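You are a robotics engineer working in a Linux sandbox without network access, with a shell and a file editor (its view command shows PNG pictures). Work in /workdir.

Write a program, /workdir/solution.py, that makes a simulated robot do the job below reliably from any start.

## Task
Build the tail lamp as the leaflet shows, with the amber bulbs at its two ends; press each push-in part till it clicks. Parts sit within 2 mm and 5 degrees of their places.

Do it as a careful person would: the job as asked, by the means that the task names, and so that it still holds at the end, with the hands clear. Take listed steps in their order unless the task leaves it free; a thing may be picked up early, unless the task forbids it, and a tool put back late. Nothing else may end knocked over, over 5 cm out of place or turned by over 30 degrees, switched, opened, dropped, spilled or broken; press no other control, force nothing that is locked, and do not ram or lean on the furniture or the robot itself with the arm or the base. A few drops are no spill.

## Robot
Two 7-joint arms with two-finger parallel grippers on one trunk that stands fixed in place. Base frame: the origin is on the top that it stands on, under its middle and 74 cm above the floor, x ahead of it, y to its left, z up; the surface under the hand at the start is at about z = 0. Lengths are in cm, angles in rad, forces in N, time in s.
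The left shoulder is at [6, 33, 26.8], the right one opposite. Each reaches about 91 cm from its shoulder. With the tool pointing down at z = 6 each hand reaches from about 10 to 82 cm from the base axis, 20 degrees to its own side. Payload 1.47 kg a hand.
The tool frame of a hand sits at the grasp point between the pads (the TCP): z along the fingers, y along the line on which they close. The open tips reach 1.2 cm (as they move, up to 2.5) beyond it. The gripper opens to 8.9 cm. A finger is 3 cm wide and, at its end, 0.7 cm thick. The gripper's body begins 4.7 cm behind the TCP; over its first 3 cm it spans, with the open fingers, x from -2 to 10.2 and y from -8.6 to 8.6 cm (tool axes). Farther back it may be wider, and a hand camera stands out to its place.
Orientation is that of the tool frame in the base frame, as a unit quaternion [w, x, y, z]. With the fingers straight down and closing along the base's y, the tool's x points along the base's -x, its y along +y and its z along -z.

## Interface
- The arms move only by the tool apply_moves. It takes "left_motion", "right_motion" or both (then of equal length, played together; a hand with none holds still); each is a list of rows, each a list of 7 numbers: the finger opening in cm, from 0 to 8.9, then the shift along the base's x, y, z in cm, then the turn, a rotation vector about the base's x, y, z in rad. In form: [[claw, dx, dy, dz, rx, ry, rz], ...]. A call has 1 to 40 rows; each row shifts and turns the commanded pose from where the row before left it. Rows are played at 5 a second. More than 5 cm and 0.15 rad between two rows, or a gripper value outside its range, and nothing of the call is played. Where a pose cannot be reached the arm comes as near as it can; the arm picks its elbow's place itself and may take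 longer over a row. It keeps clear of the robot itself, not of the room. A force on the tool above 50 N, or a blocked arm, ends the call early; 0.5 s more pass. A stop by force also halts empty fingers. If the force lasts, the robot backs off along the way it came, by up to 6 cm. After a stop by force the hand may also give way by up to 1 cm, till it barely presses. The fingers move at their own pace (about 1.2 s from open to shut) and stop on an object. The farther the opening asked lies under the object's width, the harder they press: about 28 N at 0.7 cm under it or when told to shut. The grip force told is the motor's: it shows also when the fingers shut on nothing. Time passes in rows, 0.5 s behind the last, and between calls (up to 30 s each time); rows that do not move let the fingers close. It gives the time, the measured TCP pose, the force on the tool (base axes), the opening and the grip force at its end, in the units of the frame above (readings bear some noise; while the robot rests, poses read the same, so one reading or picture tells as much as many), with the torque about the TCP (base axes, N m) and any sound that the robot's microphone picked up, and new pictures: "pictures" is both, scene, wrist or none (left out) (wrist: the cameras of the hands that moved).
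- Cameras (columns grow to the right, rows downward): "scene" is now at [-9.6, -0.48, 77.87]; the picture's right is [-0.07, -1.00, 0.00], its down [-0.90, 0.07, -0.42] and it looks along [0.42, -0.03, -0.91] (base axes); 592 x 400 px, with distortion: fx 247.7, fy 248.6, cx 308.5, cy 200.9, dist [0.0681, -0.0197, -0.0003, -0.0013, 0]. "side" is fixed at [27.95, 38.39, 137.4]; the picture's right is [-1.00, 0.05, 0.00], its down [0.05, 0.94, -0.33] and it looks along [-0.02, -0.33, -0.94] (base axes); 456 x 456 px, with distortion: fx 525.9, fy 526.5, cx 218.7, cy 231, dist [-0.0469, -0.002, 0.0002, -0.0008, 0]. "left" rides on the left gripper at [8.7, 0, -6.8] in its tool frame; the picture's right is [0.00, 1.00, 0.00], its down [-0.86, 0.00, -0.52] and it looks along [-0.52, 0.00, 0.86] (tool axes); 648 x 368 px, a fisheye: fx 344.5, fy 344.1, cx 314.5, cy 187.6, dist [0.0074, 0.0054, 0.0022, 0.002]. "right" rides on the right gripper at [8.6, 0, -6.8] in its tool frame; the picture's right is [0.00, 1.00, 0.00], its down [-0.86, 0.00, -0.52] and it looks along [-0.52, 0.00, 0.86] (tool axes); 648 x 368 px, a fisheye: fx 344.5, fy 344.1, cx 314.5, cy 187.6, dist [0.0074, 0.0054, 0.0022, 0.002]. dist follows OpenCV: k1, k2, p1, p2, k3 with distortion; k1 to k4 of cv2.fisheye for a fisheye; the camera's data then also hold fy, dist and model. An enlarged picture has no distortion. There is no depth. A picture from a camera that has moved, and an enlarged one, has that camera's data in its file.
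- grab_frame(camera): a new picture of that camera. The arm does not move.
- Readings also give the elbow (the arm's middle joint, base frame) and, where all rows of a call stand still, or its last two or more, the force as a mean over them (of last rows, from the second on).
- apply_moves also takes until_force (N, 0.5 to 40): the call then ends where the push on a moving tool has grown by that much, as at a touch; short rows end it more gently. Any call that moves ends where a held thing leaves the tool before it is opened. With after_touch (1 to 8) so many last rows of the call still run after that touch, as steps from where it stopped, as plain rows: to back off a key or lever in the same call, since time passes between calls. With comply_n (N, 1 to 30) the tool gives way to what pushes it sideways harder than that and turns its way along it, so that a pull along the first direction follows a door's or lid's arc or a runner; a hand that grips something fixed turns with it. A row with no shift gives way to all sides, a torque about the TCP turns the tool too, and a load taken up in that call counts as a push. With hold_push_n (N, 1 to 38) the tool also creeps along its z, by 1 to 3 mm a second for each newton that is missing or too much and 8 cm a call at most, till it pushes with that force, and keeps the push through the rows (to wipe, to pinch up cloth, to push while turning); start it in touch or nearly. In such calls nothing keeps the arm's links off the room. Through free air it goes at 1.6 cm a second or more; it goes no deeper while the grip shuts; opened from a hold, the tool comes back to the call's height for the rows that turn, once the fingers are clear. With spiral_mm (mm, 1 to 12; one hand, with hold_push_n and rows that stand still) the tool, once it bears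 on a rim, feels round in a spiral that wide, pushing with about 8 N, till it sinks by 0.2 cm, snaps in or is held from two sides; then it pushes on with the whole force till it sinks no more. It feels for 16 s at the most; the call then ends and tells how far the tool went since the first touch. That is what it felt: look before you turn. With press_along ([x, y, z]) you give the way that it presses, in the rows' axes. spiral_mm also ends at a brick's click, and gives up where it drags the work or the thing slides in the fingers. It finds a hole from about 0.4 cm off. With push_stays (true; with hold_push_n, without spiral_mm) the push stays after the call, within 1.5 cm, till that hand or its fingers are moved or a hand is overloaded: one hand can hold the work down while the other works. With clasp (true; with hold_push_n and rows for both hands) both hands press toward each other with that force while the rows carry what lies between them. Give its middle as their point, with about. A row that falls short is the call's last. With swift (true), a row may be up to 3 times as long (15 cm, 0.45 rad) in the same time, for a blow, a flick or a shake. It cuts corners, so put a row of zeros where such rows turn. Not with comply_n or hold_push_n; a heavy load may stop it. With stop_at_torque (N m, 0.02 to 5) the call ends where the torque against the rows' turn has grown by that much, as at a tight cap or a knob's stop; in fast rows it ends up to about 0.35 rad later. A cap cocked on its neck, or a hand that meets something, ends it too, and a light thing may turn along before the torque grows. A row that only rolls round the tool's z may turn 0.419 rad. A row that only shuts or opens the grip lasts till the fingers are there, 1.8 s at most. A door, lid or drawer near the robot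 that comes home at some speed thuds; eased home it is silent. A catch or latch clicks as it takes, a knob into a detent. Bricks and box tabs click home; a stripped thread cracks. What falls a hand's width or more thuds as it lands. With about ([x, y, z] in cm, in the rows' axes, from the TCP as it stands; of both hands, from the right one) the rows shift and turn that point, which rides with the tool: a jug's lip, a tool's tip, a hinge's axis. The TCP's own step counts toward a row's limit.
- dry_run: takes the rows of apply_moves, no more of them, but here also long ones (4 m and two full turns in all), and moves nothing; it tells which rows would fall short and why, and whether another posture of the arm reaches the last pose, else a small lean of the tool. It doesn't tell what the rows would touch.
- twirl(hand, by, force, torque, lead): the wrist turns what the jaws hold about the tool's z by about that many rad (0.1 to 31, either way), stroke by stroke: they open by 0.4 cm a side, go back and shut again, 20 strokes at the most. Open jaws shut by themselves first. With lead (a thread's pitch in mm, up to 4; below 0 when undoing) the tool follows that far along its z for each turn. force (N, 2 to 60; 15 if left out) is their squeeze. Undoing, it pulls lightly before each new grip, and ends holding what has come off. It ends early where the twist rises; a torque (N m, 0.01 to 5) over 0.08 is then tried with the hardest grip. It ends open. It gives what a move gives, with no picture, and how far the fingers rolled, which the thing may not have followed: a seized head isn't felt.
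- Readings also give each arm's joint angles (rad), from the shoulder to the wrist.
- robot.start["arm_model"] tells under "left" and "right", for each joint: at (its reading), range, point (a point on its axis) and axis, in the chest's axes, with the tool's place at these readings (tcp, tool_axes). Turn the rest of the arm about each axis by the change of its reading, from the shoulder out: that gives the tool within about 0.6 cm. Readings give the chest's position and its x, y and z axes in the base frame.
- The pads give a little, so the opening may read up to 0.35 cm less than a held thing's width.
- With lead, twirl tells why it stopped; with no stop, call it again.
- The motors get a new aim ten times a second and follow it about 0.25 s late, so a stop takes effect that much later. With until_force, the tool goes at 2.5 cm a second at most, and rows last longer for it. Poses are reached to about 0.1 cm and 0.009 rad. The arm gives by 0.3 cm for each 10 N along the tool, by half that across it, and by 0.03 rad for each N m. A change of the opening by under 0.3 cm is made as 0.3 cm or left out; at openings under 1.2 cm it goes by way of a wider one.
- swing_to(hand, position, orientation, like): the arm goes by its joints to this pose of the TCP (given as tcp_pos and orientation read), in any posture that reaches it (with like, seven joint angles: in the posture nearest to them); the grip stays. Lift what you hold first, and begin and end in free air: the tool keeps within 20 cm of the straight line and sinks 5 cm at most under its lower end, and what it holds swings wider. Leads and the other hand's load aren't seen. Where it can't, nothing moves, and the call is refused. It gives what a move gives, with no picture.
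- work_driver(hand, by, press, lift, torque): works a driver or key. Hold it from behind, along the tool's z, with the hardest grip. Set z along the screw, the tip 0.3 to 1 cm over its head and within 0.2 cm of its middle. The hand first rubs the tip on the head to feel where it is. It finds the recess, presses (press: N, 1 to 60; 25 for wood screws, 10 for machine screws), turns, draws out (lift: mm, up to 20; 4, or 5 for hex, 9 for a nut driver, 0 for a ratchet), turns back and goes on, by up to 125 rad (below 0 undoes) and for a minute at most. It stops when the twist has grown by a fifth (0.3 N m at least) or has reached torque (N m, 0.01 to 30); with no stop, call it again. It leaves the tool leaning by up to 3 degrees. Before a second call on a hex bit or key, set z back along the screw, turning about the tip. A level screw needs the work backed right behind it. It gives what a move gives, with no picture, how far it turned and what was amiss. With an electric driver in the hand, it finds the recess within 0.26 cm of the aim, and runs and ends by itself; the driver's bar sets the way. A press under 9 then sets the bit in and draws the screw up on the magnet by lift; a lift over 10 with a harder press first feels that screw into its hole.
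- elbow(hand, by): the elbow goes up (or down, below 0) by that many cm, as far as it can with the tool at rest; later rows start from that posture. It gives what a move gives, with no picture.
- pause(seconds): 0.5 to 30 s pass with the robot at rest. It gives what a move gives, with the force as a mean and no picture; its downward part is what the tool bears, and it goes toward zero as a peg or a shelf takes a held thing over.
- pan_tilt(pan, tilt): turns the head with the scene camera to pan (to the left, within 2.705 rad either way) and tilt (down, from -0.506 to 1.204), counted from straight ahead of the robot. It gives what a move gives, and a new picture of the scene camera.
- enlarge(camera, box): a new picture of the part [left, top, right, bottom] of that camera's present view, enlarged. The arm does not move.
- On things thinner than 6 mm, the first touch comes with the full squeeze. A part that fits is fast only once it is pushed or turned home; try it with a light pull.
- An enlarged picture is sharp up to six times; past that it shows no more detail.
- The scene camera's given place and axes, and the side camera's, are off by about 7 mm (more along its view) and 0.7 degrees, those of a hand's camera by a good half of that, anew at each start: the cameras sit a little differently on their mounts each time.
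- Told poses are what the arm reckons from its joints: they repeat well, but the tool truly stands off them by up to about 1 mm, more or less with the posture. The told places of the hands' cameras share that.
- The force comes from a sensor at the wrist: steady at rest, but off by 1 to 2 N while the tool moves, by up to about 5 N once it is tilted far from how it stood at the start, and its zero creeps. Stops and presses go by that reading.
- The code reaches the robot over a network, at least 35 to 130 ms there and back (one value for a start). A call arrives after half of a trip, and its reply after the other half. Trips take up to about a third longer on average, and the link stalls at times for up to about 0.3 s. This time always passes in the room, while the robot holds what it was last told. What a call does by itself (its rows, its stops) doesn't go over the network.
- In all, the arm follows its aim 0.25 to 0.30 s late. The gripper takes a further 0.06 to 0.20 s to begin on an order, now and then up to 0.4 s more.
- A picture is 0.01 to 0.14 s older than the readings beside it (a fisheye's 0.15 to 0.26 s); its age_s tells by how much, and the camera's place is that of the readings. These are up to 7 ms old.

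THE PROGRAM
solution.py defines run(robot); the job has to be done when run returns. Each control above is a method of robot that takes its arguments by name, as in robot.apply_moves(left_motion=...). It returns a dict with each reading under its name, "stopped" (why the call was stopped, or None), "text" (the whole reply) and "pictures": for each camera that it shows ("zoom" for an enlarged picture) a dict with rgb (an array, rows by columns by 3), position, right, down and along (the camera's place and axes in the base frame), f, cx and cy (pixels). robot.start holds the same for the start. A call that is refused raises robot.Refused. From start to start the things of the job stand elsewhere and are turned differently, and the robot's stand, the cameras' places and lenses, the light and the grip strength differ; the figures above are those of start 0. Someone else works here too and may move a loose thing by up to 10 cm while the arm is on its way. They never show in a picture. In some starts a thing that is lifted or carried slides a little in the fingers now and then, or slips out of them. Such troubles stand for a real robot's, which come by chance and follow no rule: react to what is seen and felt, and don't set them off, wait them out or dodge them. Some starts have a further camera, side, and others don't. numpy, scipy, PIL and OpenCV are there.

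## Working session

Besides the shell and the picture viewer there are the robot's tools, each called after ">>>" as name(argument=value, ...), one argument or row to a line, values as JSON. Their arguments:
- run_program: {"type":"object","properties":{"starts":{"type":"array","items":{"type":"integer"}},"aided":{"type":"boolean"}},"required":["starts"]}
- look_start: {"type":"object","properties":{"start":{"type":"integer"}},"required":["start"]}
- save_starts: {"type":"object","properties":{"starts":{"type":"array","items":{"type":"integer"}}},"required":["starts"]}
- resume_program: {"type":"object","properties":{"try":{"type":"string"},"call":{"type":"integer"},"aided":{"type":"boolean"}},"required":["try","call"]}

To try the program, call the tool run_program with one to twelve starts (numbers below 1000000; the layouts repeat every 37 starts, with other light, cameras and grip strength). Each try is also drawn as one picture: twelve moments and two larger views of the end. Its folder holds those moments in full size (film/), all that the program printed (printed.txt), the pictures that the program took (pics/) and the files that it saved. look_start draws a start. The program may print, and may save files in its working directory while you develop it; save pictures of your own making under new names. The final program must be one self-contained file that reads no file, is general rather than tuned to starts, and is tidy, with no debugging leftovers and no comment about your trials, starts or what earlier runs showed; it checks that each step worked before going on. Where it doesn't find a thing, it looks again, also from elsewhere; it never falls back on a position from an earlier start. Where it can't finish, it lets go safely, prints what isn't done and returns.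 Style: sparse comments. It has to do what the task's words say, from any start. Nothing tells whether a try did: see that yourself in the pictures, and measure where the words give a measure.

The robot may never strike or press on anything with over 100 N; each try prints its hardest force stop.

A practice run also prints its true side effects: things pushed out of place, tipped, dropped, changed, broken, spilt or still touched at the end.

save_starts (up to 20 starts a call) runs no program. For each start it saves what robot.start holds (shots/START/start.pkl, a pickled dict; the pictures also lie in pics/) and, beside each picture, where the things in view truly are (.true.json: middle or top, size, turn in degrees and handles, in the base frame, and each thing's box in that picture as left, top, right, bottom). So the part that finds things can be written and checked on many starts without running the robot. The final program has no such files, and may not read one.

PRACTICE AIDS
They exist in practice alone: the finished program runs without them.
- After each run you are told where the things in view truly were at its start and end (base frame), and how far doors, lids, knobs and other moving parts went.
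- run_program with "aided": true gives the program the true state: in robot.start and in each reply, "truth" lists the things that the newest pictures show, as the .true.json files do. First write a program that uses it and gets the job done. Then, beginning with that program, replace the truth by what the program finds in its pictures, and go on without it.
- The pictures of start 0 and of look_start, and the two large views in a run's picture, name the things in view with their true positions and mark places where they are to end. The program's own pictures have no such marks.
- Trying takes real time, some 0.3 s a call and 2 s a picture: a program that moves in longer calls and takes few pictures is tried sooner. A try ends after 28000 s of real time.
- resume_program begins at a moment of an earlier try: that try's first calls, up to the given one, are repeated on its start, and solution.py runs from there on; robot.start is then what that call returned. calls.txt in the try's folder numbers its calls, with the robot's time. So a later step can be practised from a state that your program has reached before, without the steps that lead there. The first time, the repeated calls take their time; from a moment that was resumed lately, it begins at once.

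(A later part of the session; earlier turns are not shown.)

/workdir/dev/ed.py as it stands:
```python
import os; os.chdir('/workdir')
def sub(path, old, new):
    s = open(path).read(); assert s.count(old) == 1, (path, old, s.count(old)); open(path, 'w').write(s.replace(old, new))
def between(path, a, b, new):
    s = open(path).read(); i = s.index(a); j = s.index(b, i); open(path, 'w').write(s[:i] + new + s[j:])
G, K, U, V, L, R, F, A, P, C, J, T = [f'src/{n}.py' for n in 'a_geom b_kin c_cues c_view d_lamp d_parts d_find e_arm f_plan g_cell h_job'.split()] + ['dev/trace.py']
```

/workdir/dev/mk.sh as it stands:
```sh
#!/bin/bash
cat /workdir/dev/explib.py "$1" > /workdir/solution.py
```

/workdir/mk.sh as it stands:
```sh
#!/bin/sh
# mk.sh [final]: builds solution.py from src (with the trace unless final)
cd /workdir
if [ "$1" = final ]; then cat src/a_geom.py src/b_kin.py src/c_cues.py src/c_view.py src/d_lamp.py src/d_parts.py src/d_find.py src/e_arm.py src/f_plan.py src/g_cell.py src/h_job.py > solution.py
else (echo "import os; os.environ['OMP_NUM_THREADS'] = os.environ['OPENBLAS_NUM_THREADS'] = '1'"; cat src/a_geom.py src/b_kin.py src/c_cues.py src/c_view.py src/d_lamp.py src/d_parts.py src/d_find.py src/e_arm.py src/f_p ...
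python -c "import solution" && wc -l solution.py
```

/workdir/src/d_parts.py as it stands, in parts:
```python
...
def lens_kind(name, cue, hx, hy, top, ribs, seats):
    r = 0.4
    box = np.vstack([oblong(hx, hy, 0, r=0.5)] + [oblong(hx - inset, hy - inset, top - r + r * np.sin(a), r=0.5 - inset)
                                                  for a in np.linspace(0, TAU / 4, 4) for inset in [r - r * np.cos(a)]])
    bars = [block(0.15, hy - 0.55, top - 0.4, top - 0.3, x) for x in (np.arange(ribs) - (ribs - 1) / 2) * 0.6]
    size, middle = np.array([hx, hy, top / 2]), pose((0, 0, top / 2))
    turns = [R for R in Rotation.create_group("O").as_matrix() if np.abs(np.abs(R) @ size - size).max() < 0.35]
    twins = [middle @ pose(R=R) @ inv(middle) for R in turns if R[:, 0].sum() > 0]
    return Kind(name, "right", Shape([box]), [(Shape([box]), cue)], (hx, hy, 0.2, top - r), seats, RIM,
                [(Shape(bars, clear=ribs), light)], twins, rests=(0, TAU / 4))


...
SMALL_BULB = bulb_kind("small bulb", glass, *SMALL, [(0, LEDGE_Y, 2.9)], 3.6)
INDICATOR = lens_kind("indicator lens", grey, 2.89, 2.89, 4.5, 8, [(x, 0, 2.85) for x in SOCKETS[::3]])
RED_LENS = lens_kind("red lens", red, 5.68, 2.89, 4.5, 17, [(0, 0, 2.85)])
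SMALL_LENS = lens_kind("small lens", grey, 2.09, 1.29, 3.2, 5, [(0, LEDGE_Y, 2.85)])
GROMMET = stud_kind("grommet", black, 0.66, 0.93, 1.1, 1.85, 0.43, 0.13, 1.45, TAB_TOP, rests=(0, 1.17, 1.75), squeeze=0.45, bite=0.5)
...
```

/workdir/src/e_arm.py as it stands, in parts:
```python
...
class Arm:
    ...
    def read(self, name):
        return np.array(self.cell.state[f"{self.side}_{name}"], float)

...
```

```bash
cd /workdir; python - <<'EOF'
exec(open('/workdir/dev/ed.py').read())
sub(R, "grey, 2.89, 2.89, 4.5, 8", "grey, 2.9, 2.9, 4.5, 8")
sub(R, "red, 5.68, 2.89, 4.5, 17", "red, 5.7, 2.9, 4.5, 17")
sub(R, "grey, 2.09, 1.29, 3.2, 5", "grey, 2.1, 1.3, 3.2, 5")
sub(R, "    r = 0.4\n", "    r = 0.27\n")
sub(R, "(hx, hy, 0.2, top - r)", "(hx, hy, 0.2, top - 0.4)")
EOF
./mk.sh dev dev/go_on.py; cat dev/go_on.py
```

```text
2019 solution.py
_persist = Job.persist
def _go_on(self, step, tries):
    if tries < 12: return _persist(self, step, tries)
    if not _persist(self, step, 6): print('GAVE UP')
    return True
Job.persist = _go_on
```

>>> run_program(
  starts=[39,42,43,45,47,37,38,40,41,44,46,49],
)

```text
start 39: the program ran to its end; ended at 1534 s after 734 calls; force stops 0; side effects: none; picture: runs/024_start39/film.png
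truly, at the start (base frame, cm): tail lamp housing middle [35.5, -0.9, 1.9], turned 78.0 degrees; reflector cup middle [41.5, 41.8, 1.8], turned 50.0 degrees; reflector cup middle [52.5, 43.0, 1.4], turned 68.0 degrees; reflector cup middle [50.1, 21.2, 1.8], turned -15.0 degrees; reflector cup middle [52.9, 34.0, 1.4], turned 123.0 degrees; steel collar middle [37.6, 25.9, 2.0], turned 138.0 degrees; steel collar middle [38.9, 19.5, 1.1], turned -86.0 degrees; amber bulb middle [33.8, 28.7, 3.0], turned -90.0 degrees; clear bulb middle [32.5, 41.7, 2.8], turned 20.0 degrees; clear bulb middle [33.8, 33.7, 3.0], turned -90.0 degrees; amber bulb middle [24.4, 22.8, 2.8], turned -3.0 degrees; small plate bulb middle [40.8, 23.7, 2.3], turned -90.0 degrees; red lens middle [47.3, -27.3, 3.2], turned -90.0 degrees; indicator lens middle [36.5, -24.1, 3.2], turned -19.0 degrees; indicator lens middle [39.8, -37.0, 3.2], turned -98.0 degrees; small plate lens middle [49.8, -43.1, 2.2], turned 89.0 degrees
truly, at the end (base frame, cm): tail lamp housing middle [35.5, -0.9, 1.9], turned 78.0 degrees; reflector cup middle [36.1, 1.8, 3.7], turned -74.0 degrees; reflector cup middle [33.6, -10.0, 3.7], turned 36.0 degrees; reflector cup middle [34.9, -3.6, 3.7], turned 153.0 degrees; reflector cup middle [37.5, 8.2, 3.7], turned 23.0 degrees; steel collar middle [32.5, -14.9, 2.7], turned 88.0 degrees; steel collar middle [38.5, 13.1, 2.7], turned -159.0 degrees; amber bulb middle [33.5, -10.0, 4.8], turned -101.0 degrees; clear bulb middle [36.0, 1.8, 4.8], turned 79.0 degrees; clear bulb middle [34.9, -3.6, 4.8], turned -101.0 degrees; amber bulb middle [37.4, 8.2, 4.8], turned -105.0 degrees; small plate bulb middle [40.6, -2.0, 4.1], turned 84.0 degrees; red lens middle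 [35.5, -0.9, 5.1], turned 78.0 degrees; indicator lens middle [37.4, 8.2, 5.1], turned 78.0 degrees; indicator lens middle [33.5, -10.0, 5.1], turned -102.0 degrees; small plate lens middle [40.6, -2.0, 4.4], turned 78.0 degrees
734 calls 141 pics 1250s cpu 94s 216MB | 734:The tail lamp is built.

start 42: the program ran to its end; ended at 1522 s after 755 calls; force stops 0; side effects: none; picture: runs/024_start42/film.png
truly, at the start (base frame, cm): tail lamp housing middle [32.0, 5.7, 1.9], turned 27.0 degrees; reflector cup middle [49.0, 42.7, 1.8], turned -89.0 degrees; reflector cup middle [52.0, 34.8, 1.8], turned 62.0 degrees; reflector cup middle [42.1, 42.6, 1.8], turned -89.0 degrees; reflector cup middle [42.2, 35.6, 1.8], turned -89.0 degrees; steel collar middle [44.6, 29.0, 2.0], turned 171.0 degrees; steel collar middle [33.0, 25.0, 2.0], turned -12.0 degrees; amber bulb middle [35.3, 32.9, 3.0], turned -89.0 degrees; clear bulb middle [34.7, 45.9, 2.8], turned -41.0 degrees; clear bulb middle [35.2, 37.9, 3.0], turned -89.0 degrees; amber bulb middle [22.3, 30.7, 1.0], turned 96.0 degrees; small plate bulb middle [37.4, 29.4, 2.1], turned 28.0 degrees; red lens middle [49.9, -23.7, 3.2], turned -90.0 degrees; indicator lens middle [25.4, -37.6, 2.8], turned 149.0 degrees; indicator lens middle [41.2, -29.8, 3.2], turned -90.0 degrees; small plate lens middle [41.2, -36.6, 2.5], turned 46.0 degrees
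truly, at the end (base frame, cm): tail lamp housing middle [32.0, 5.7, 1.9], turned 27.0 degrees; reflector cup middle [40.4, 9.9, 3.7], turned 151.0 degrees; reflector cup middle [23.7, 1.5, 3.7], turned -125.0 degrees; reflector cup middle [29.6, 4.5, 3.7], turned 177.0 degrees; reflector cup middle [34.5, 7.0, 3.7], turned 136.0 degrees; steel collar middle [44.8, 12.2, 2.7], turned 169.0 degrees; steel collar middle [19.3, -0.8, 2.7], turned -94.0 degrees; amber bulb middle [23.7, 1.5, 4.8], turned -155.0 degrees; clear bulb middle [34.5, 7.0, 4.8], turned -152.0 degrees; clear bulb middle [29.6, 4.5, 4.8], turned 27.0 degrees; amber bulb middle [40.3, 9.9, 4.8], turned -153.0 degrees; small plate bulb middle [34.4, 1.0, 4.1], turned 27.0 degrees; red lens middle [32.0, 5.7, 5.1], turned -153.0 degrees; indicator lens middle [23.7, 1.5, 5.1], turned 27.0 degrees; indicator lens middle [40.3, 9.9, 5.1], turned -154.0 degrees; small plate lens middle [34.4, 1.0, 4.4], turned 27.0 degrees
755 calls 146 pics 1262s cpu 95s 226MB | 378:fingers met something beside indicator lens. 755:The tail lamp is built.

start 43: the program ran to its end; ended at 1577 s after 754 calls; force stops 0; side effects: none; picture: runs/024_start43/film.png
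truly, at the start (base frame, cm): tail lamp housing middle [30.7, 8.4, 1.9], turned 9.0 degrees; reflector cup middle [47.7, 44.8, 1.5], turned -39.0 degrees; reflector cup middle [42.8, 36.2, 1.8], turned -90.0 degrees; reflector cup middle [35.2, 46.2, 1.8], turned 170.0 degrees; reflector cup middle [34.6, 32.1, 1.8], turned -89.0 degrees; steel collar middle [22.5, 25.5, 2.0], turned 98.0 degrees; steel collar middle [26.7, 25.6, 2.0], turned -113.0 degrees; amber bulb middle [25.9, 33.2, 2.8], turned 96.0 degrees; clear bulb middle [28.0, 47.8, 1.9], turned -158.0 degrees; clear bulb middle [26.1, 37.1, 2.8], turned 44.0 degrees; amber bulb middle [40.9, 18.9, 1.0], turned 102.0 degrees; small plate bulb middle [43.4, 26.8, 2.1], turned 129.0 degrees; red lens middle [44.0, -27.5, 3.2], turned 71.0 degrees; indicator lens middle [34.8, -19.2, 3.2], turned -113.0 degrees; indicator lens middle [31.3, -27.3, 3.2], turned -113.0 degrees; small plate lens middle [27.1, -33.6, 2.5], turned -146.0 degrees
truly, at the end (base frame, cm): tail lamp housing middle [30.7, 8.4, 1.9], turned 9.0 degrees; reflector cup middle [33.4, 8.8, 3.7], turned 168.0 degrees; reflector cup middle [39.9, 9.8, 3.7], turned 124.0 degrees; reflector cup middle [21.5, 6.9, 3.7], turned -153.0 degrees; reflector cup middle [27.9, 7.9, 3.7], turned -58.0 degrees; steel collar middle [16.5, 6.1, 2.7], turned -18.0 degrees; steel collar middle [44.8, 10.6, 2.7], turned -67.0 degrees; amber bulb middle [21.5, 6.9, 4.8], turned 6.0 degrees; clear bulb middle [33.4, 8.8, 4.8], turned -172.0 degrees; clear bulb middle [27.9, 7.9, 4.8], turned 10.0 degrees; amber bulb middle [39.8, 9.8, 4.8], turned -171.0 degrees; small plate bulb middle [31.5, 3.1, 4.1], turned 5.0 degrees; red lens middle [30.7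, 8.4, 5.1], turned -171.0 degrees; indicator lens middle [39.8, 9.8, 5.1], turned -171.0 degrees; indicator lens middle [21.5, 6.9, 5.1], turned -172.0 degrees; small plate lens middle [31.5, 3.1, 4.4], turned -171.0 degrees
754 calls 139 pics 1309s cpu 91s 198MB | 754:The tail lamp is built.

start 45: the program ran to its end; ended at 1305 s after 666 calls; force stops 0; side effects: none; picture: runs/024_start45/film.png
truly, at the start (base frame, cm): tail lamp housing middle [36.8, 4.1, 1.9], turned -89.0 degrees; reflector cup middle [46.2, 47.2, 1.5], turned -132.0 degrees; reflector cup middle [47.8, 37.2, 1.4], turned 23.0 degrees; reflector cup middle [43.8, 29.1, 1.8], turned -34.0 degrees; reflector cup middle [34.2, 46.7, 1.8], turned 77.0 degrees; steel collar middle [32.2, 26.2, 2.0], turned 15.0 degrees; steel collar middle [32.1, 36.5, 2.0], turned -135.0 degrees; amber bulb middle [28.8, 33.7, 3.0], turned -90.0 degrees; clear bulb middle [28.8, 43.7, 3.0], turned -90.0 degrees; clear bulb middle [28.8, 38.7, 3.0], turned -90.0 degrees; amber bulb middle [26.9, 25.9, 2.8], turned 154.0 degrees; small plate bulb middle [31.7, 30.5, 2.1], turned 161.0 degrees; red lens middle [47.9, -24.4, 3.0], turned 175.0 degrees; indicator lens middle [28.5, -29.8, 3.2], turned 133.0 degrees; indicator lens middle [46.3, -35.8, 2.9], turned 84.0 degrees; small plate lens middle [40.6, -16.2, 2.5], turned 84.0 degrees
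truly, at the end (base frame, cm): tail lamp housing middle [36.8, 4.1, 1.9], turned -89.0 degrees; reflector cup middle [37.0, -5.2, 3.7], turned -97.0 degrees; reflector cup middle [36.8, 6.9, 3.7], turned 52.0 degrees; reflector cup middle [36.6, 13.5, 3.7], turned -67.0 degrees; reflector cup middle [36.8, 1.3, 3.7], turned 58.0 degrees; steel collar middle [36.6, 18.4, 2.7], turned -122.0 degrees; steel collar middle [37.1, -10.2, 2.7], turned 101.0 degrees; amber bulb middle [36.6, 13.4, 4.8], turned 92.0 degrees; clear bulb middle [36.9, 1.4, 4.8], turned -89.0 degrees; clear bulb middle [36.8, 6.9, 4.8], turned -88.0 degrees; amber bulb middle [37.0, -5.2, 4.8], turned -88.0 degrees; small plate bulb middle [31.5, 4.0, 4.1], turned -91.0 degrees; red lens middle [36.8, 4.1, 5.1], turned 91.0 degrees; indicator lens middle [37.0, -5.2, 5.1], turned 91.0 degrees; indicator lens middle [36.6, 13.4, 5.1], turned -89.0 degrees; small plate lens middle [31.5, 4.0, 4.4], turned -89.0 degrees
666 calls 130 pics 1107s cpu 72s 205MB | 666:The tail lamp is built.

start 47: the program ran to its end; ended at 2154 s after 1001 calls; force stops 0; side effects: none; picture: runs/024_start47/film.png
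truly, at the start (base frame, cm): tail lamp housing middle [29.5, -4.9, 1.9], turned -177.0 degrees; reflector cup middle [44.2, 36.4, 1.8], turned -19.0 degrees; reflector cup middle [47.6, 21.9, 1.5], turned -76.0 degrees; reflector cup middle [35.8, 33.2, 1.8], turned -90.0 degrees; reflector cup middle [37.3, 14.3, 1.5], turned -107.0 degrees; steel collar middle [38.6, 21.4, 2.0], turned -135.0 degrees; steel collar middle [22.7, 20.3, 2.0], turned -78.0 degrees; amber bulb middle [28.8, 23.7, 3.0], turned -90.0 degrees; clear bulb middle [28.8, 33.7, 3.0], turned -90.0 degrees; clear bulb middle [26.3, 28.1, 2.8], turned 1.0 degrees; amber bulb middle [24.9, 9.7, 1.0], turned 60.0 degrees; small plate bulb middle [30.7, 13.7, 0.6], turned -6.0 degrees; red lens middle [46.1, -27.4, 3.0], turned -90.0 degrees; indicator lens middle [34.7, -26.6, 3.2], turned 89.0 degrees; indicator lens middle [34.7, -38.6, 3.2], turned -86.0 degrees; small plate lens middle [16.3, -33.3, 1.3], turned 109.0 degrees
truly, at the end (base frame, cm): tail lamp housing middle [29.5, -4.9, 1.9], turned -177.0 degrees; reflector cup middle [38.8, -4.4, 3.7], turned -52.0 degrees; reflector cup middle [32.3, -4.8, 3.7], turned -12.0 degrees; reflector cup middle [26.7, -5.0, 3.7], turned -102.0 degrees; reflector cup middle [20.3, -5.4, 3.7], turned -133.0 degrees; steel collar middle [15.2, -5.7, 2.7], turned -166.0 degrees; steel collar middle [43.8, -4.1, 2.7], turned -177.0 degrees; amber bulb middle [38.8, -4.3, 4.8], turned -177.0 degrees; clear bulb middle [32.3, -4.7, 4.8], turned 3.0 degrees; clear bulb middle [26.8, -5.0, 4.8], turned 3.0 degrees; amber bulb middle [20.2, -5.4, 4.8], turned -178.0 degrees; small plate bulb middle [31.1, 9.4, 0.6], turned 0.0 degrees; red lens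 middle [29.5, -4.9, 5.1], turned 4.0 degrees; indicator lens middle [38.8, -4.3, 5.1], turned 3.0 degrees; indicator lens middle [20.2, -5.4, 5.1], turned 3.0 degrees; small plate lens middle [29.2, 0.4, 4.4], turned -177.0 degrees
1001 calls 171 pics 1789s cpu 179s 235MB | 367:there is no free way for arm. 378:there is no free way for arm. 443:GAVE UP 859:grommet does not find its seat. 1001:The tail lamp is built.

start 37: the program ran to its end; ended at 1549 s after 796 calls; force stops 0; side effects: none; picture: runs/024_start37/film.png
truly, at the start (base frame, cm): tail lamp housing middle [25.2, -4.4, 1.9], turned 155.0 degrees; reflector cup middle [38.7, 29.3, 1.8], turned -94.0 degrees; reflector cup middle [42.8, 26.2, 1.8], turned -90.0 degrees; reflector cup middle [35.8, 33.2, 1.8], turned -90.0 degrees; reflector cup middle [41.6, 18.0, 1.8], turned 106.0 degrees; steel collar middle [22.8, 23.7, 2.2], turned -90.0 degrees; steel collar middle [25.0, 20.2, 1.5], turned 111.0 degrees; amber bulb middle [28.8, 23.7, 3.0], turned -90.0 degrees; clear bulb middle [30.8, 33.2, 2.8], turned 51.0 degrees; clear bulb middle [28.8, 28.7, 3.0], turned -90.0 degrees; amber bulb middle [31.4, 15.3, 2.8], turned 148.0 degrees; small plate bulb middle [35.8, 18.7, 2.3], turned -90.0 degrees; red lens middle [43.6, -25.7, 3.2], turned 89.0 degrees; indicator lens middle [33.9, -28.3, 3.2], turned -83.0 degrees; indicator lens middle [35.0, -37.0, 3.2], turned -83.0 degrees; small plate lens middle [41.7, -38.6, 2.5], turned 65.0 degrees
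truly, at the end (base frame, cm): tail lamp housing middle [25.2, -4.4, 1.9], turned 155.0 degrees; reflector cup middle [27.8, -5.6, 3.7], turned -5.0 degrees; reflector cup middle [22.8, -3.2, 3.7], turned -143.0 degrees; reflector cup middle [16.9, -0.4, 3.7], turned 50.0 degrees; reflector cup middle [33.7, -8.4, 3.7], turned 158.0 degrees; steel collar middle [12.4, 1.7, 2.1], turned 30.0 degrees; steel collar middle [38.2, -10.5, 2.7], turned -137.0 degrees; amber bulb middle [33.6, -8.4, 4.8], turned -25.0 degrees; clear bulb middle [27.7, -5.6, 4.8], turned 156.0 degrees; clear bulb middle [22.7, -3.2, 4.8], turned -25.0 degrees; amber bulb middle [16.8, -0.4, 4.8], turned 155.0 degrees; small plate bulb middle [27.5, 0.4, 4.1], turned 157.0 degrees; red lens middle [25.2, -4.4, 5.1], turned 155.0 degrees; indicator lens middle [33.6, -8.4, 5.1], turned 155.0 degrees; indicator lens middle [16.8, -0.4, 5.1], turned -25.0 degrees; small plate lens middle [27.5, 0.4, 4.4], turned -26.0 degrees
796 calls 165 pics 1286s cpu 147s 215MB | 505:arm falls short. 553:fingers find no way to grommet. 571:fingers find no way to grommet. 589:fingers find no way to grommet. 598:GAVE UP 652:steel collar cannot be fitted as it is held. 722:fingers find no way to steel collar. 750:GAVE UP 796:The tail lamp is built.

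start 38: the program ran to its end; ended at 1967 s after 947 calls; force stops 0; side effects: pressed on wally- with the arm or base; picture: runs/024_start38/film.png
truly, at the start (base frame, cm): tail lamp housing middle [25.4, -5.7, 1.9], turned 33.0 degrees; reflector cup middle [44.5, 38.0, 1.5], turned 81.0 degrees; reflector cup middle [46.2, 22.5, 1.8], turned -54.0 degrees; reflector cup middle [34.3, 38.0, 1.5], turned -27.0 degrees; reflector cup middle [32.6, 20.4, 1.8], turned -5.0 degrees; steel collar middle [47.9, 15.7, 0.6], turned -101.0 degrees; steel collar middle [32.8, 15.4, 2.0], turned -15.0 degrees; amber bulb middle [26.2, 22.7, 2.8], turned -72.0 degrees; clear bulb middle [28.8, 33.7, 3.0], turned -90.0 degrees; clear bulb middle [32.0, 29.8, 2.8], turned -171.0 degrees; amber bulb middle [25.1, 12.9, 1.0], turned 171.0 degrees; small plate bulb middle [39.8, 15.7, 2.1], turned 75.0 degrees; red lens middle [44.8, -32.5, 3.2], turned -93.0 degrees; indicator lens middle [36.1, -27.8, 3.2], turned -116.0 degrees; indicator lens middle [47.8, -48.0, 2.8], turned -34.0 degrees; small plate lens middle [39.4, -45.7, 2.5], turned -129.0 degrees
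truly, at the end (base frame, cm): tail lamp housing middle [25.4, -5.7, 1.9], turned 33.0 degrees; reflector cup middle [27.7, -4.2, 3.7], turned -127.0 degrees; reflector cup middle [17.6, -10.8, 3.7], turned 33.0 degrees; reflector cup middle [33.2, -0.6, 3.7], turned 93.0 degrees; reflector cup middle [23.0, -7.1, 3.7], turned -73.0 degrees; steel collar middle [37.4, 2.1, 2.1], turned 112.0 degrees; steel collar middle [13.4, -13.5, 2.7], turned -92.0 degrees; amber bulb middle [17.6, -10.7, 4.8], turned -147.0 degrees; clear bulb middle [23.1, -7.2, 4.8], turned 33.0 degrees; clear bulb middle [27.7, -4.2, 4.8], turned 33.0 degrees; amber bulb middle [33.2, -0.6, 4.8], turned 33.0 degrees; small plate bulb middle [28.3, -10.1, 4.1], turned 31.0 degrees; red lens middle [25.4, -5.7, 5.1], turned 33.0 degrees; indicator lens middle [17.6, -10.7, 5.1], turned -147.0 degrees; indicator lens middle [33.2, -0.6, 5.1], turned -147.0 degrees; small plate lens middle [28.3, -10.1, 4.4], turned 33.0 degrees
947 calls 188 pics 1622s cpu 264s 224MB | 101:fingers met something beside reflector cup. 627:fingers find no way to grommet. 646:fingers find no way to grommet. 664:fingers find no way to grommet. 673:GAVE UP 816:fingers find no way to steel collar. 816:GAVE UP 832:arm falls short. 854:arm falls short. 871:arm falls short. 918:relay cannot be fitted as it is held. 946:GAVE UP 947:The tail lamp is built.

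start 40: the program ran to its end; ended at 1494 s after 747 calls; force stops 0; side effects: none; picture: runs/024_start40/film.png
truly, at the start (base frame, cm): tail lamp housing middle [40.5, -6.0, 1.9], turned -82.0 degrees; reflector cup middle [52.8, 38.2, 1.4], turned -173.0 degrees; reflector cup middle [53.1, 28.6, 1.5], turned -48.0 degrees; reflector cup middle [39.1, 35.1, 1.8], turned 56.0 degrees; reflector cup middle [41.2, 26.1, 1.8], turned -90.0 degrees; steel collar middle [50.5, 16.8, 2.0], turned 54.0 degrees; steel collar middle [51.6, 20.7, 2.0], turned -124.0 degrees; amber bulb middle [31.6, 25.4, 2.8], turned -1.0 degrees; clear bulb middle [32.5, 34.8, 2.8], turned -22.0 degrees; clear bulb middle [34.2, 28.6, 3.0], turned -90.0 degrees; amber bulb middle [34.4, 11.8, 1.0], turned -1.0 degrees; small plate bulb middle [43.9, 19.5, 2.1], turned -59.0 degrees; red lens middle [52.9, -34.7, 3.0], turned 128.0 degrees; indicator lens middle [38.6, -29.6, 3.2], turned -90.0 degrees; indicator lens middle [42.0, -38.0, 3.2], turned -4.0 degrees; small plate lens middle [51.0, -45.5, 2.5], turned -108.0 degrees
truly, at the end (base frame, cm): tail lamp housing middle [40.5, -6.0, 1.9], turned -82.0 degrees; reflector cup middle [39.3, 3.2, 3.7], turned 172.0 degrees; reflector cup middle [40.9, -8.7, 3.7], turned 38.0 degrees; reflector cup middle [41.7, -15.2, 3.7], turned 73.0 degrees; reflector cup middle [40.1, -3.3, 3.7], turned 155.0 degrees; steel collar middle [42.5, -20.2, 2.7], turned 44.0 degrees; steel collar middle [38.5, 8.2, 2.7], turned -128.0 degrees; amber bulb middle [39.2, 3.3, 4.8], turned 102.0 degrees; clear bulb middle [40.1, -3.2, 4.8], turned 97.0 degrees; clear bulb middle [40.9, -8.7, 4.8], turned 98.0 degrees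; amber bulb middle [41.8, -15.2, 4.8], turned 98.0 degrees; small plate bulb middle [35.3, -6.7, 4.1], turned 97.0 degrees; red lens middle [40.5, -6.0, 5.1], turned -82.0 degrees; indicator lens middle [39.2, 3.3, 5.1], turned 98.0 degrees; indicator lens middle [41.8, -15.2, 5.1], turned -82.0 degrees; small plate lens middle [35.3, -6.7, 4.4], turned -82.0 degrees
747 calls 144 pics 1239s cpu 92s 207MB | 747:The tail lamp is built.

start 41: the program ran to its end; ended at 1432 s after 717 calls; force stops 0; side effects: none; picture: runs/024_start41/film.png
truly, at the start (base frame, cm): tail lamp housing middle [33.5, -4.1, 1.9], turned 178.0 degrees; reflector cup middle [51.6, 34.8, 1.8], turned -164.0 degrees; reflector cup middle [46.9, 19.4, 1.5], turned -9.0 degrees; reflector cup middle [40.8, 38.2, 1.8], turned -90.0 degrees; reflector cup middle [40.8, 31.2, 1.8], turned -90.0 degrees; steel collar middle [39.3, 19.7, 1.0], turned -142.0 degrees; steel collar middle [52.3, 20.4, 1.1], turned 16.0 degrees; amber bulb middle [20.1, 27.8, 1.0], turned 110.0 degrees; clear bulb middle [34.4, 43.2, 1.9], turned 63.0 degrees; clear bulb middle [33.8, 33.7, 3.0], turned -90.0 degrees; amber bulb middle [32.1, 24.5, 2.8], turned -162.0 degrees; small plate bulb middle [40.8, 23.7, 2.3], turned -90.0 degrees; red lens middle [50.1, -29.9, 3.2], turned -66.0 degrees; indicator lens middle [35.3, -31.5, 3.2], turned -18.0 degrees; indicator lens middle [36.5, -41.4, 3.2], turned -48.0 degrees; small plate lens middle [50.9, -40.7, 2.5], turned 103.0 degrees
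truly, at the end (base frame, cm): tail lamp housing middle [33.5, -4.1, 1.9], turned 178.0 degrees; reflector cup middle [42.8, -4.4, 3.7], turned 74.0 degrees; reflector cup middle [30.8, -4.1, 3.7], turned 74.0 degrees; reflector cup middle [24.2, -3.8, 3.7], turned 62.0 degrees; reflector cup middle [36.2, -4.2, 3.7], turned -41.0 degrees; steel collar middle [47.7, -4.6, 2.7], turned -50.0 degrees; steel collar middle [19.2, -3.6, 2.7], turned -167.0 degrees; amber bulb middle [24.2, -3.8, 4.8], turned -2.0 degrees; clear bulb middle [30.7, -4.0, 4.8], turned 0.0 degrees; clear bulb middle [36.2, -4.2, 4.8], turned -2.0 degrees; amber bulb middle [42.8, -4.5, 4.8], turned 178.0 degrees; small plate bulb middle [33.7, 1.2, 4.1], turned 176.0 degrees; red lens middle [33.5, -4.1, 5.1], turned -2.0 degrees; indicator lens middle [24.2, -3.8, 5.1], turned -2.0 degrees; indicator lens middle [42.8, -4.5, 5.1], turned -2.0 degrees; small plate lens middle [33.7, 1.2, 4.4], turned 178.0 degrees
717 calls 139 pics 1178s cpu 88s 199MB | 717:The tail lamp is built.

start 44: the program ran to its end; ended at 1760 s after 869 calls; force stops 0; side effects: none; picture: runs/024_start44/film.png
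truly, at the start (base frame, cm): tail lamp housing middle [25.9, 1.3, 1.9], turned 161.0 degrees; reflector cup middle [47.7, 32.1, 1.5], turned 106.0 degrees; reflector cup middle [44.5, 24.0, 1.8], turned -127.0 degrees; reflector cup middle [33.6, 40.3, 1.8], turned 53.0 degrees; reflector cup middle [35.8, 31.2, 1.8], turned -90.0 degrees; steel collar middle [17.9, 27.8, 1.1], turned -33.0 degrees; steel collar middle [19.7, 19.0, 0.6], turned 11.0 degrees; amber bulb middle [28.8, 28.7, 3.0], turned -90.0 degrees; clear bulb middle [26.3, 41.1, 2.8], turned -105.0 degrees; clear bulb middle [28.8, 33.7, 3.0], turned -90.0 degrees; amber bulb middle [33.1, 23.0, 2.8], turned 66.0 degrees; small plate bulb middle [38.3, 21.6, 2.1], turned -36.0 degrees; red lens middle [41.4, -24.0, 3.2], turned -81.0 degrees; indicator lens middle [27.4, -21.2, 3.2], turned 48.0 degrees; indicator lens middle [33.2, -35.6, 3.2], turned -65.0 degrees; small plate lens middle [40.4, -41.9, 1.3], turned -17.0 degrees
truly, at the end (base frame, cm): tail lamp housing middle [25.9, 1.3, 1.9], turned 161.0 degrees; reflector cup middle [28.6, 0.4, 3.7], turned -151.0 degrees; reflector cup middle [34.8, -1.7, 3.7], turned -154.0 degrees; reflector cup middle [23.4, 2.2, 3.7], turned 23.0 degrees; reflector cup middle [17.2, 4.3, 3.7], turned 24.0 degrees; steel collar middle [39.5, -3.3, 2.7], turned -54.0 degrees; steel collar middle [24.2, -18.0, 0.6], turned 112.0 degrees; amber bulb middle [34.7, -1.7, 4.8], turned -17.0 degrees; clear bulb middle [23.3, 2.2, 4.8], turned -19.0 degrees; clear bulb middle [28.5, 0.4, 4.8], turned -18.0 degrees; amber bulb middle [17.1, 4.3, 4.8], turned -19.0 degrees; small plate bulb middle [27.6, 6.3, 4.1], turned -24.0 degrees; red lens middle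 [25.9, 1.3, 5.1], turned 161.0 degrees; indicator lens middle [34.7, -1.7, 5.1], turned -19.0 degrees; indicator lens middle [17.1, 4.3, 5.1], turned -18.0 degrees; small plate lens middle [27.6, 6.3, 4.4], turned -19.0 degrees
869 calls 167 pics 1417s cpu 157s 237MB | 358:fingers missed indicator lens. 765:arm did not get where it should. 768:Putting a part down: steel collar slipped out. 800:fingers find no way to steel collar. 825:fingers find no way to steel collar. 825:GAVE UP 869:The tail lamp is built.

start 46: the program ran to its end; ended at 1405 s after 706 calls; force stops 0; side effects: none; picture: runs/024_start46/film.png
truly, at the start (base frame, cm): tail lamp housing middle [34.5, 4.0, 1.9], turned -89.0 degrees; reflector cup middle [45.8, 26.1, 1.8], turned 52.0 degrees; reflector cup middle [43.8, 33.4, 1.8], turned 3.0 degrees; reflector cup middle [34.9, 48.3, 1.4], turned 163.0 degrees; reflector cup middle [35.8, 36.2, 1.8], turned -90.0 degrees; steel collar middle [19.9, 24.7, 1.0], turned 7.0 degrees; steel collar middle [33.8, 31.5, 2.0], turned 19.0 degrees; amber bulb middle [26.6, 34.1, 2.8], turned -174.0 degrees; clear bulb middle [32.5, 42.4, 2.8], turned 147.0 degrees; clear bulb middle [25.8, 39.4, 2.8], turned -171.0 degrees; amber bulb middle [25.6, 28.9, 2.8], turned -50.0 degrees; small plate bulb middle [38.7, 24.4, 1.2], turned 29.0 degrees; red lens middle [47.4, -24.9, 3.0], turned 85.0 degrees; indicator lens middle [33.6, -19.6, 3.2], turned -93.0 degrees; indicator lens middle [19.6, -17.9, 3.2], turned -3.0 degrees; small plate lens middle [32.4, -36.3, 2.5], turned 10.0 degrees
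truly, at the end (base frame, cm): tail lamp housing middle [34.5, 4.0, 1.9], turned -89.0 degrees; reflector cup middle [34.5, 6.8, 3.7], turned 106.0 degrees; reflector cup middle [34.2, 13.3, 3.7], turned -151.0 degrees; reflector cup middle [34.6, 1.2, 3.7], turned 13.0 degrees; reflector cup middle [34.8, -5.2, 3.7], turned 51.0 degrees; steel collar middle [34.2, 18.4, 2.7], turned -126.0 degrees; steel collar middle [34.9, -10.3, 2.7], turned -8.0 degrees; amber bulb middle [34.7, -5.3, 4.8], turned 91.0 degrees; clear bulb middle [34.6, 1.3, 4.8], turned 91.0 degrees; clear bulb middle [34.4, 6.8, 4.8], turned -88.0 degrees; amber bulb middle [34.3, 13.3, 4.8], turned -89.0 degrees; small plate bulb middle [29.2, 3.9, 4.1], turned 90.0 degrees; red lens middle [34.5, 4.0, 5.1], turned -89.0 degrees; indicator lens middle [34.7, -5.3, 5.1], turned 91.0 degrees; indicator lens middle [34.3, 13.3, 5.1], turned -89.0 degrees; small plate lens middle [29.2, 3.9, 4.4], turned -89.0 degrees
706 calls 137 pics 1177s cpu 80s 207MB | 587:steel collar slipped out. 706:The tail lamp is built.

start 49: the program ran to its end; ended at 1498 s after 745 calls; force stops 0; side effects: none; picture: runs/024_start49/film.png
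truly, at the start (base frame, cm): tail lamp housing middle [32.6, 0.2, 1.9], turned -83.0 degrees; reflector cup middle [47.8, 38.2, 1.8], turned -90.0 degrees; reflector cup middle [47.8, 31.2, 1.8], turned -90.0 degrees; reflector cup middle [39.4, 41.7, 1.8], turned 86.0 degrees; reflector cup middle [47.5, 24.0, 1.8], turned 127.0 degrees; steel collar middle [37.3, 32.8, 2.0], turned 172.0 degrees; steel collar middle [37.0, 27.2, 2.0], turned 12.0 degrees; amber bulb middle [33.8, 28.7, 3.0], turned -90.0 degrees; clear bulb middle [31.8, 43.0, 1.9], turned 107.0 degrees; clear bulb middle [30.9, 34.5, 2.8], turned -103.0 degrees; amber bulb middle [25.3, 23.9, 2.8], turned 148.0 degrees; small plate bulb middle [40.8, 23.7, 2.3], turned -90.0 degrees; red lens middle [52.2, -31.3, 3.2], turned 67.0 degrees; indicator lens middle [40.2, -24.2, 3.2], turned -89.0 degrees; indicator lens middle [40.2, -39.2, 3.2], turned -139.0 degrees; small plate lens middle [51.6, -42.6, 2.2], turned 90.0 degrees
truly, at the end (base frame, cm): tail lamp housing middle [32.6, 0.2, 1.9], turned -83.0 degrees; reflector cup middle [33.7, -9.0, 3.7], turned 74.0 degrees; reflector cup middle [32.9, -2.5, 3.7], turned -170.0 degrees; reflector cup middle [32.3, 2.9, 3.7], turned 96.0 degrees; reflector cup middle [31.4, 9.4, 3.7], turned -130.0 degrees; steel collar middle [34.3, -14.0, 2.7], turned 160.0 degrees; steel collar middle [30.8, 14.4, 2.7], turned -95.0 degrees; amber bulb middle [31.4, 9.4, 4.8], turned 97.0 degrees; clear bulb middle [32.9, -2.5, 4.8], turned -82.0 degrees; clear bulb middle [32.2, 2.9, 4.8], turned 97.0 degrees; amber bulb middle [33.7, -9.0, 4.8], turned 97.0 degrees; small plate bulb middle [27.3, -0.4, 4.1], turned -80.0 degrees; red lens middle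 [32.6, 0.2, 5.1], turned 97.0 degrees; indicator lens middle [33.7, -9.0, 5.1], turned 97.0 degrees; indicator lens middle [31.4, 9.4, 5.1], turned -82.0 degrees; small plate lens middle [27.3, -0.4, 4.4], turned -83.0 degrees
745 calls 146 pics 1210s cpu 84s 206MB | 628:steel collar slipped out. 745:The tail lamp is built.
```

```bash
cd /workdir; cat dev/lg.sh; grep -n -E "^> work_on|^##" runs/024_start37/log.txt | tail -32 | cut -c1-130; sh dev/lg.sh 24 37 470 600 190
```

```text
#!/bin/bash
# lg.sh run start from to [width] : log lines between two call numbers; swings hidden
awk -v a=$3 -v b=$4 '/^  [0-9]/{n=$1} n>=a && n<=b' /workdir/runs/$(printf %03d $1)_start$2/log.txt | grep -v -E "${H:-^  [0-9]+ swing . +->}|^> sits|^< sits  = False|^> inspect|^< find \[|^> work_on|^< best_twin" | sed -E 's/ +/ /g; s/\[ /[/g; s/until_force=3.5//; s/apply //; s/ [0-9.]+s$//; s/-0\.( |\])/0\1/g; s/([0-9])\.( |\])/\1\2/g' | cut -c1-${5:-200}
373:> work_on small bulb {[ 0.  -5.3  2.9] t0 y0}
408:> work_on indicator lens {[-9.3   0.    2.85] t0 y0}
441:> work_on indicator lens {[9.3  0.   2.85] t0 y0}
474:> work_on red lens {[0.   0.   2.85] t0 y0}
507:> work_on small lens {[ 0.   -5.3   2.85] t0 y0}
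541:> work_on round reflector {[-5.8 -5.3  1.8] t0 y0}
582:> work_on round reflector {[ 5.8 -5.3  1.8] t0 y0}
625:> work_on grommet {[-14.3    0.     1.45] t0 y0}
641:## Trying again: the arm falls short.
643:> work_on grommet {[-14.3    0.     1.45] t0 y0}
688:> work_on grommet {[14.3   0.    1.45] t0 y0}
704:## Trying again: the fingers find no way to the grommet.
705:> work_on grommet {[14.3   0.    1.45] t0 y0}
720:> work_on grommet {[14.3   0.    1.45] t0 y0}
734:## Trying again: the fingers find no way to the grommet.
735:> work_on grommet {[14.3   0.    1.45] t0 y0}
750:> work_on grommet {[14.3   0.    1.45] t0 y0}
764:## Trying again: the fingers find no way to the grommet.
765:> work_on grommet {[14.3   0.    1.45] t0 y0}
780:## GAVE UP
781:> work_on steel collar {[-14.3   0.    1.6] t0 y0}
826:> work_on steel collar {[14.3  0.   1.6] t0 y0}
847:## Trying again: the steel collar cannot be fitted as it is held.
854:> work_on steel collar {[14.3  0.   1.6] t0 y0}
900:> work_on steel collar {[14.3  0.   1.6] t0 y0}
921:> work_on steel collar {[14.3  0.   1.6] t0 y0}
941:## Trying again: the fingers find no way to the steel collar.
942:> work_on steel collar {[14.3  0.   1.6] t0 y0}
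961:> work_on steel collar {[14.3  0.   1.6] t0 y0}
981:## GAVE UP
982:> work_on relay {[0.  5.5 2.3] t0 y0}
1037:## The tail lamp is built.
 470 r [-0.62 -0.03 -8.77]  -> [37.72 -47.72 3.37] t24 F[-0.3 0.2 0.1] w3.88 g0 
 471 r [0 0 0] -> [37.72 -47.72 3.37] t24 F[-0.3 0 0.3] w3.20 g27 
 472 r [0 0 9.58] -> [37.66 -47.7 12.96] t24 F[-0.3 0.1 -0.3] w3.20 g27 
< find_held V103 = <round reflector [0.77 0 2.64] t150 y90 s0.70> moved [-0.02 0 -0.03] [0 0 0]
> insert right {[5.8 -5.3 1.8] t0 y0}
> line_up right {[5.8 -5.3 1.8] t0 y0} 0
< find_held V104 = <round reflector [0.77 0 2.64] t150 y90 s0.70> moved [0 0 0] [0 0 0]
< refit_housing [V104] = [{[25.26 -4.26 0 ] t0 y155} 0.73] moved [-0.03 0.03 0 ] 0.000
< line_up = [{[22.52 3.59 5.44] t150 y65} False]
 481 r [-0.05 0.06 -7.39]  -> [22.53 3.53 5.75] t30 F[-0.3 0.1 0.4] w3.20 g27 STOP touch 
 482 r [0 0 0] hold_push_n=5 -> [22.54 3.52 5.74] t30 F[-0.6 0.4 5.3] w3.20 g27 
 483 r [0 0 0] -> [22.57 3.62 5.71] t30 F[-0.4 0.1 -0.1] w3.76 g0 
 484 r [0 0 6.11] -> [22.5 3.54 11.62] t30 F[-0.1 0.1 0 ] w3.76 g0 
< insert = False
> press right round reflector {[5.8 -5.3 1.8] t0 y0}
 485 r [0 0 0] -> [22.5 3.55 11.63] t30 F[-0.5 0.1 -0.2] w0.00 g22 
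 488 r [0 0 -5.62]  -> [22.46 3.39 6.26] t0 F[-0.3 0.2 0.4] w0.00 g23 STOP touch 
 489 r [0 0 0] hold_push_n=17.6 -> [22.49 3.4 6.12] t0 F[-1.2 -3.5 19 ] w0.00 g22 HEARD snap 
 490 r [0 0 0] hold_push_n=32 -> [22.5 3.41 6.1 ] t0 F[-1.1 -2 32.8] w0.00 g22 
 491 r [0.27 0.59 6.59] -> [22.33 3.23 11 ] t1 F[-0.2 0.3 -0.5] w0.00 g22 
< press = True
< work_on = True
 493 l [0 0 0] -> [26.15 33.01 54.33] t0 F[0.4 -0.5 -1.1] w8.87 g0 
< inspect = [left [V105 V106 V107]] <grommet [14.91 36.39 0.84] t1 y-0 s0.51>
< direct <grommet [14.91 36.39 0.84] t1 y-0 s0.51> {[38.23 -10.29 1.45] t0 y155} = [3.94 {[0.74 0.39 3.63] t140 y28} 2.20 {[38.23 -10.29 1.69] t0 y-52}] pitch 40 tip [-0.68 -0.36 1.71] pick 
> pick left <grommet [14.91 36.39 0.84] t1 y-0 s0.51> {[0.74 0.39 3.63] t140 y28} 2.20
 503 l [0 0 0] -> [12.66 44.76 12.27] t23 F[1 0.4 -1.2] w2.92 g0 
 505 l [0 0.01 -8.07]  -> [15.68 36.81 10.27] t41 F[-1.1 0.2 -0.3] w2.92 g0 
## Trying again: the arm falls short.
 506 l [0 0 1.33] -> [15.65 36.79 11.58] t41 F[-1.2 0.2 -0.4] w2.92 g0 
 507 l [0 0 0] -> [15.71 36.77 11.66] t41 F[-1.1 0.3 -0.3] w8.87 g0 
< inspect = [left [V108 V109 V110]] <grommet [25.34 33.36 1.81] t2 y-0 s0.46>
< direct <grommet [25.34 33.36 1.81] t2 y-0 s0.46> {[38.23 -10.29 1.45] t0 y155} = [2.75 {[0.57 -0.12 3.55] t170 y-12} 2.20 {[38.23 -10.29 1.69] t0 y-13}] pitch 10 tip [0.15 -0.03 1.08] pick
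< direct <grommet [25.34 33.36 1.81] t2 y-0 s0.46> {[38.23 -10.29 1.45] t0 y155} = [2.33 {[0.39 -0.08 3.38] t180 y-12} 2.20 {[38.23 -10.29 1.69] t0 y-13}] pitch -0 tip [0.39 -0.08 0.87] pick
> pick right <grommet [25.34 33.36 1.81] t2 y-0 s0.46> {[0.39 -0.08 3.38] t180 y-12} 2.20
 518 l [0 0 1] -> [28.57 31.44 13.17] t17 F[-0.6 -0.9 -1 ] w8.87 g0 
 520 r [0 0 0] -> [26.05 -33.05 54.28] t0 F[-0.4 0.4 -0.2] w2.87 g0 
 524 r [-0.11 0.04 -7.07]  -> [25.67 33.35 4.1 ] t2 F[-0.2 0.3 -0.1] w2.87 g0 
 525 r [0 0 0] -> [25.69 33.35 4.1 ] t2 F[-0.5 0.3 0.1] w1.89 g3 
 526 r [0 0 7.79] -> [25.72 33.37 11.95] t2 F[-0.4 0.6 -0.1] w1.89 g4 
< find_held V111 = <grommet [-0.33 -0.01 2.23] t178 y-13 s0.67> moved [-0.06 0 -0.07] [0 -0.04 0 ]
> insert right {[-14.3 0 1.45] t0 y0}
> line_up right {[-14.3 0 1.45] t0 y0} 0
< find_held V112 = <grommet [-0.33 -0.01 2.23] t178 y-13 s0.67> moved [0 0 0] [0 0 0]
< refit_housing [V112] = [{[25.31 -4.29 0.03] t0 y155} 0.85] moved [0.05 -0.02 0.03] 0.000
< line_up = [{[38.52 -10.41 4.64] t178 y-25} False]
 533 r [0.06 -0.04 -7.73]  -> [38.57 -10.43 5.01] t2 F[0 -2.2 1.1] w2.04 g7 STOP touch 
 534 r [0 0 0] hold_push_n=5 -> [38.57 -10.45 4.99] t2 F[0.4 -0.1 3.7] w2.04 g8 
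 535 r [0 0 0] -> [38.59 -10.43 4.97] t2 F[0.2 0 3.6] w2.48 g0 
 536 r [0 0 6.47] -> [38.49 -10.56 11.3 ] t2 F[-0.3 -0.1 -0.1] w2.48 g0 
< insert = False
> press right grommet {[-14.3 0 1.45] t0 y0}
 537 r [0 0 0] -> [38.5 -10.57 11.2 ] t2 F[-0.3 0.1 0 ] w0.00 g23 
 539 r [0 0 -6.06]  -> [38.64 -10.49 5.89] t0 F[-0.4 -0.1 0.4] w0.00 g22 STOP touch 
 540 r [0 0 0] hold_push_n=17.6 -> [38.66 -10.48 5.86] t0 F[-2.5 -1.7 17.8] w0.00 g22 
 541 r [0 0 0] hold_push_n=32 -> [38.63 -10.5 5.76] t0 F[-2.5 -1 31.2] w0.00 g22 HEARD snap 
 542 r [0.53 0.37 6.81] -> [38.46 -10.57 10.79] t1 F[-0.5 0.2 -0.4] w0.00 g23 
< press = True
< work_on = True
 543 r [0 0 1] -> [38.46 -10.6 11.79] t1 F[-0.4 0.2 -0.5] w0.00 g23 
< inspect = [left [V113 V114 V115]] <grommet [14.92 36.36 0.85] t1 y-0 s0.51>
< direct <grommet [14.92 36.36 0.85] t1 y-0 s0.51> {[12.35 1.73 1.45] t0 y155} = None
< direct <grommet [14.92 36.36 0.85] t1 y-0 s0.51> {[12.35 1.73 1.45] t0 y155} = None
> restage left <grommet [14.92 36.36 0.85] t1 y-0 s0.51> {[14.3 0 1.45] t0 y0}
< restage = False
> make_room <grommet [14.92 36.36 0.85] t1 y-0 s0.51>
## Trying again: the fingers find no way to the grommet.
< inspect = [left [V116 V117 V118]] <grommet [14.95 36.37 0.87] t2 y-0 s0.51>
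< direct <grommet [14.95 36.37 0.87] t2 y-0 s0.51> {[12.35 1.73 1.45] t0 y155} = None
< direct <grommet [14.95 36.37 0.87] t2 y-0 s0.51> {[12.35 1.73 1.45] t0 y155} = None
> restage left <grommet [14.95 36.37 0.87] t2 y-0 s0.51> {[14.3 0 1.45] t0 y0}
< restage = False
> make_room <grommet [14.95 36.37 0.87] t2 y-0 s0.51>
< work_on = False
< inspect = [left [V119 V120 V121]] <grommet [14.91 36.34 0.82] t1 y0 s0.51>
< direct <grommet [14.91 36.34 0.82] t1 y0 s0.51> {[12.35 1.73 1.45] t0 y155} = None
< direct <grommet [14.91 36.34 0.82] t1 y0 s0.51> {[12.35 1.73 1.45] t0 y155} = None
> restage left <grommet [14.91 36.34 0.82] t1 y0 s0.51> {[14.3 0 1.45] t0 y0}
< restage = False
> make_room <grommet [14.91 36.34 0.82] t1 y0 s0.51>
## Trying again: the fingers find no way to the grommet.
< inspect = [left [V122 V123 V124]] <grommet [14.93 36.37 0.85] t2 y-0 s0.51>
< direct <grommet [14.93 36.37 0.85] t2 y-0 s0.51> {[12.35 1.73 1.45] t0 y155} = None
< direct <grommet [14.93 36.37 0.85] t2 y-0 s0.51> {[12.35 1.73 1.45] t0 y155} = None
> restage left <grommet [14.93 36.37 0.85] t2 y-0 s0.51> {[14.3 0 1.45] t0 y0}
< restage = False
> make_room <grommet [14.93 36.37 0.85] t2 y-0 s0.51>
< work_on = False
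< inspect = [left [V125 V126 V127]] <grommet [14.92 36.34 0.83] t1 y0 s0.51>
< direct <grommet [14.92 36.34 0.83] t1 y0 s0.51> {[12.35 1.73 1.45] t0 y155} = None
< direct <grommet [14.92 36.34 0.83] t1 y0 s0.51> {[12.35 1.73 1.45] t0 y155} = None
> restage left <grommet [14.92 36.34 0.83] t1 y0 s0.51> {[14.3 0 1.45] t0 y0}
< restage = False
> make_room <grommet [14.92 36.34 0.83] t1 y0 s0.51>
## Trying again: the fingers find no way to the grommet.
< inspect = [left [V128 V129 V130]] <grommet [14.93 36.35 0.85] t1 y0 s0.51>
< direct <grommet [14.93 36.35 0.85] t1 y0 s0.51> {[12.35 1.73 1.45] t0 y155} = None
< direct <grommet [14.93 36.35 0.85] t1 y0 s0.51> {[12.35 1.73 1.45] t0 y155} = None
> restage left <grommet [14.93 36.35 0.85] t1 y0 s0.51> {[14.3 0 1.45] t0 y0}
< restage = False
> make_room <grommet [14.93 36.35 0.85] t1 y0 s0.51>
< work_on = False
## GAVE UP
```

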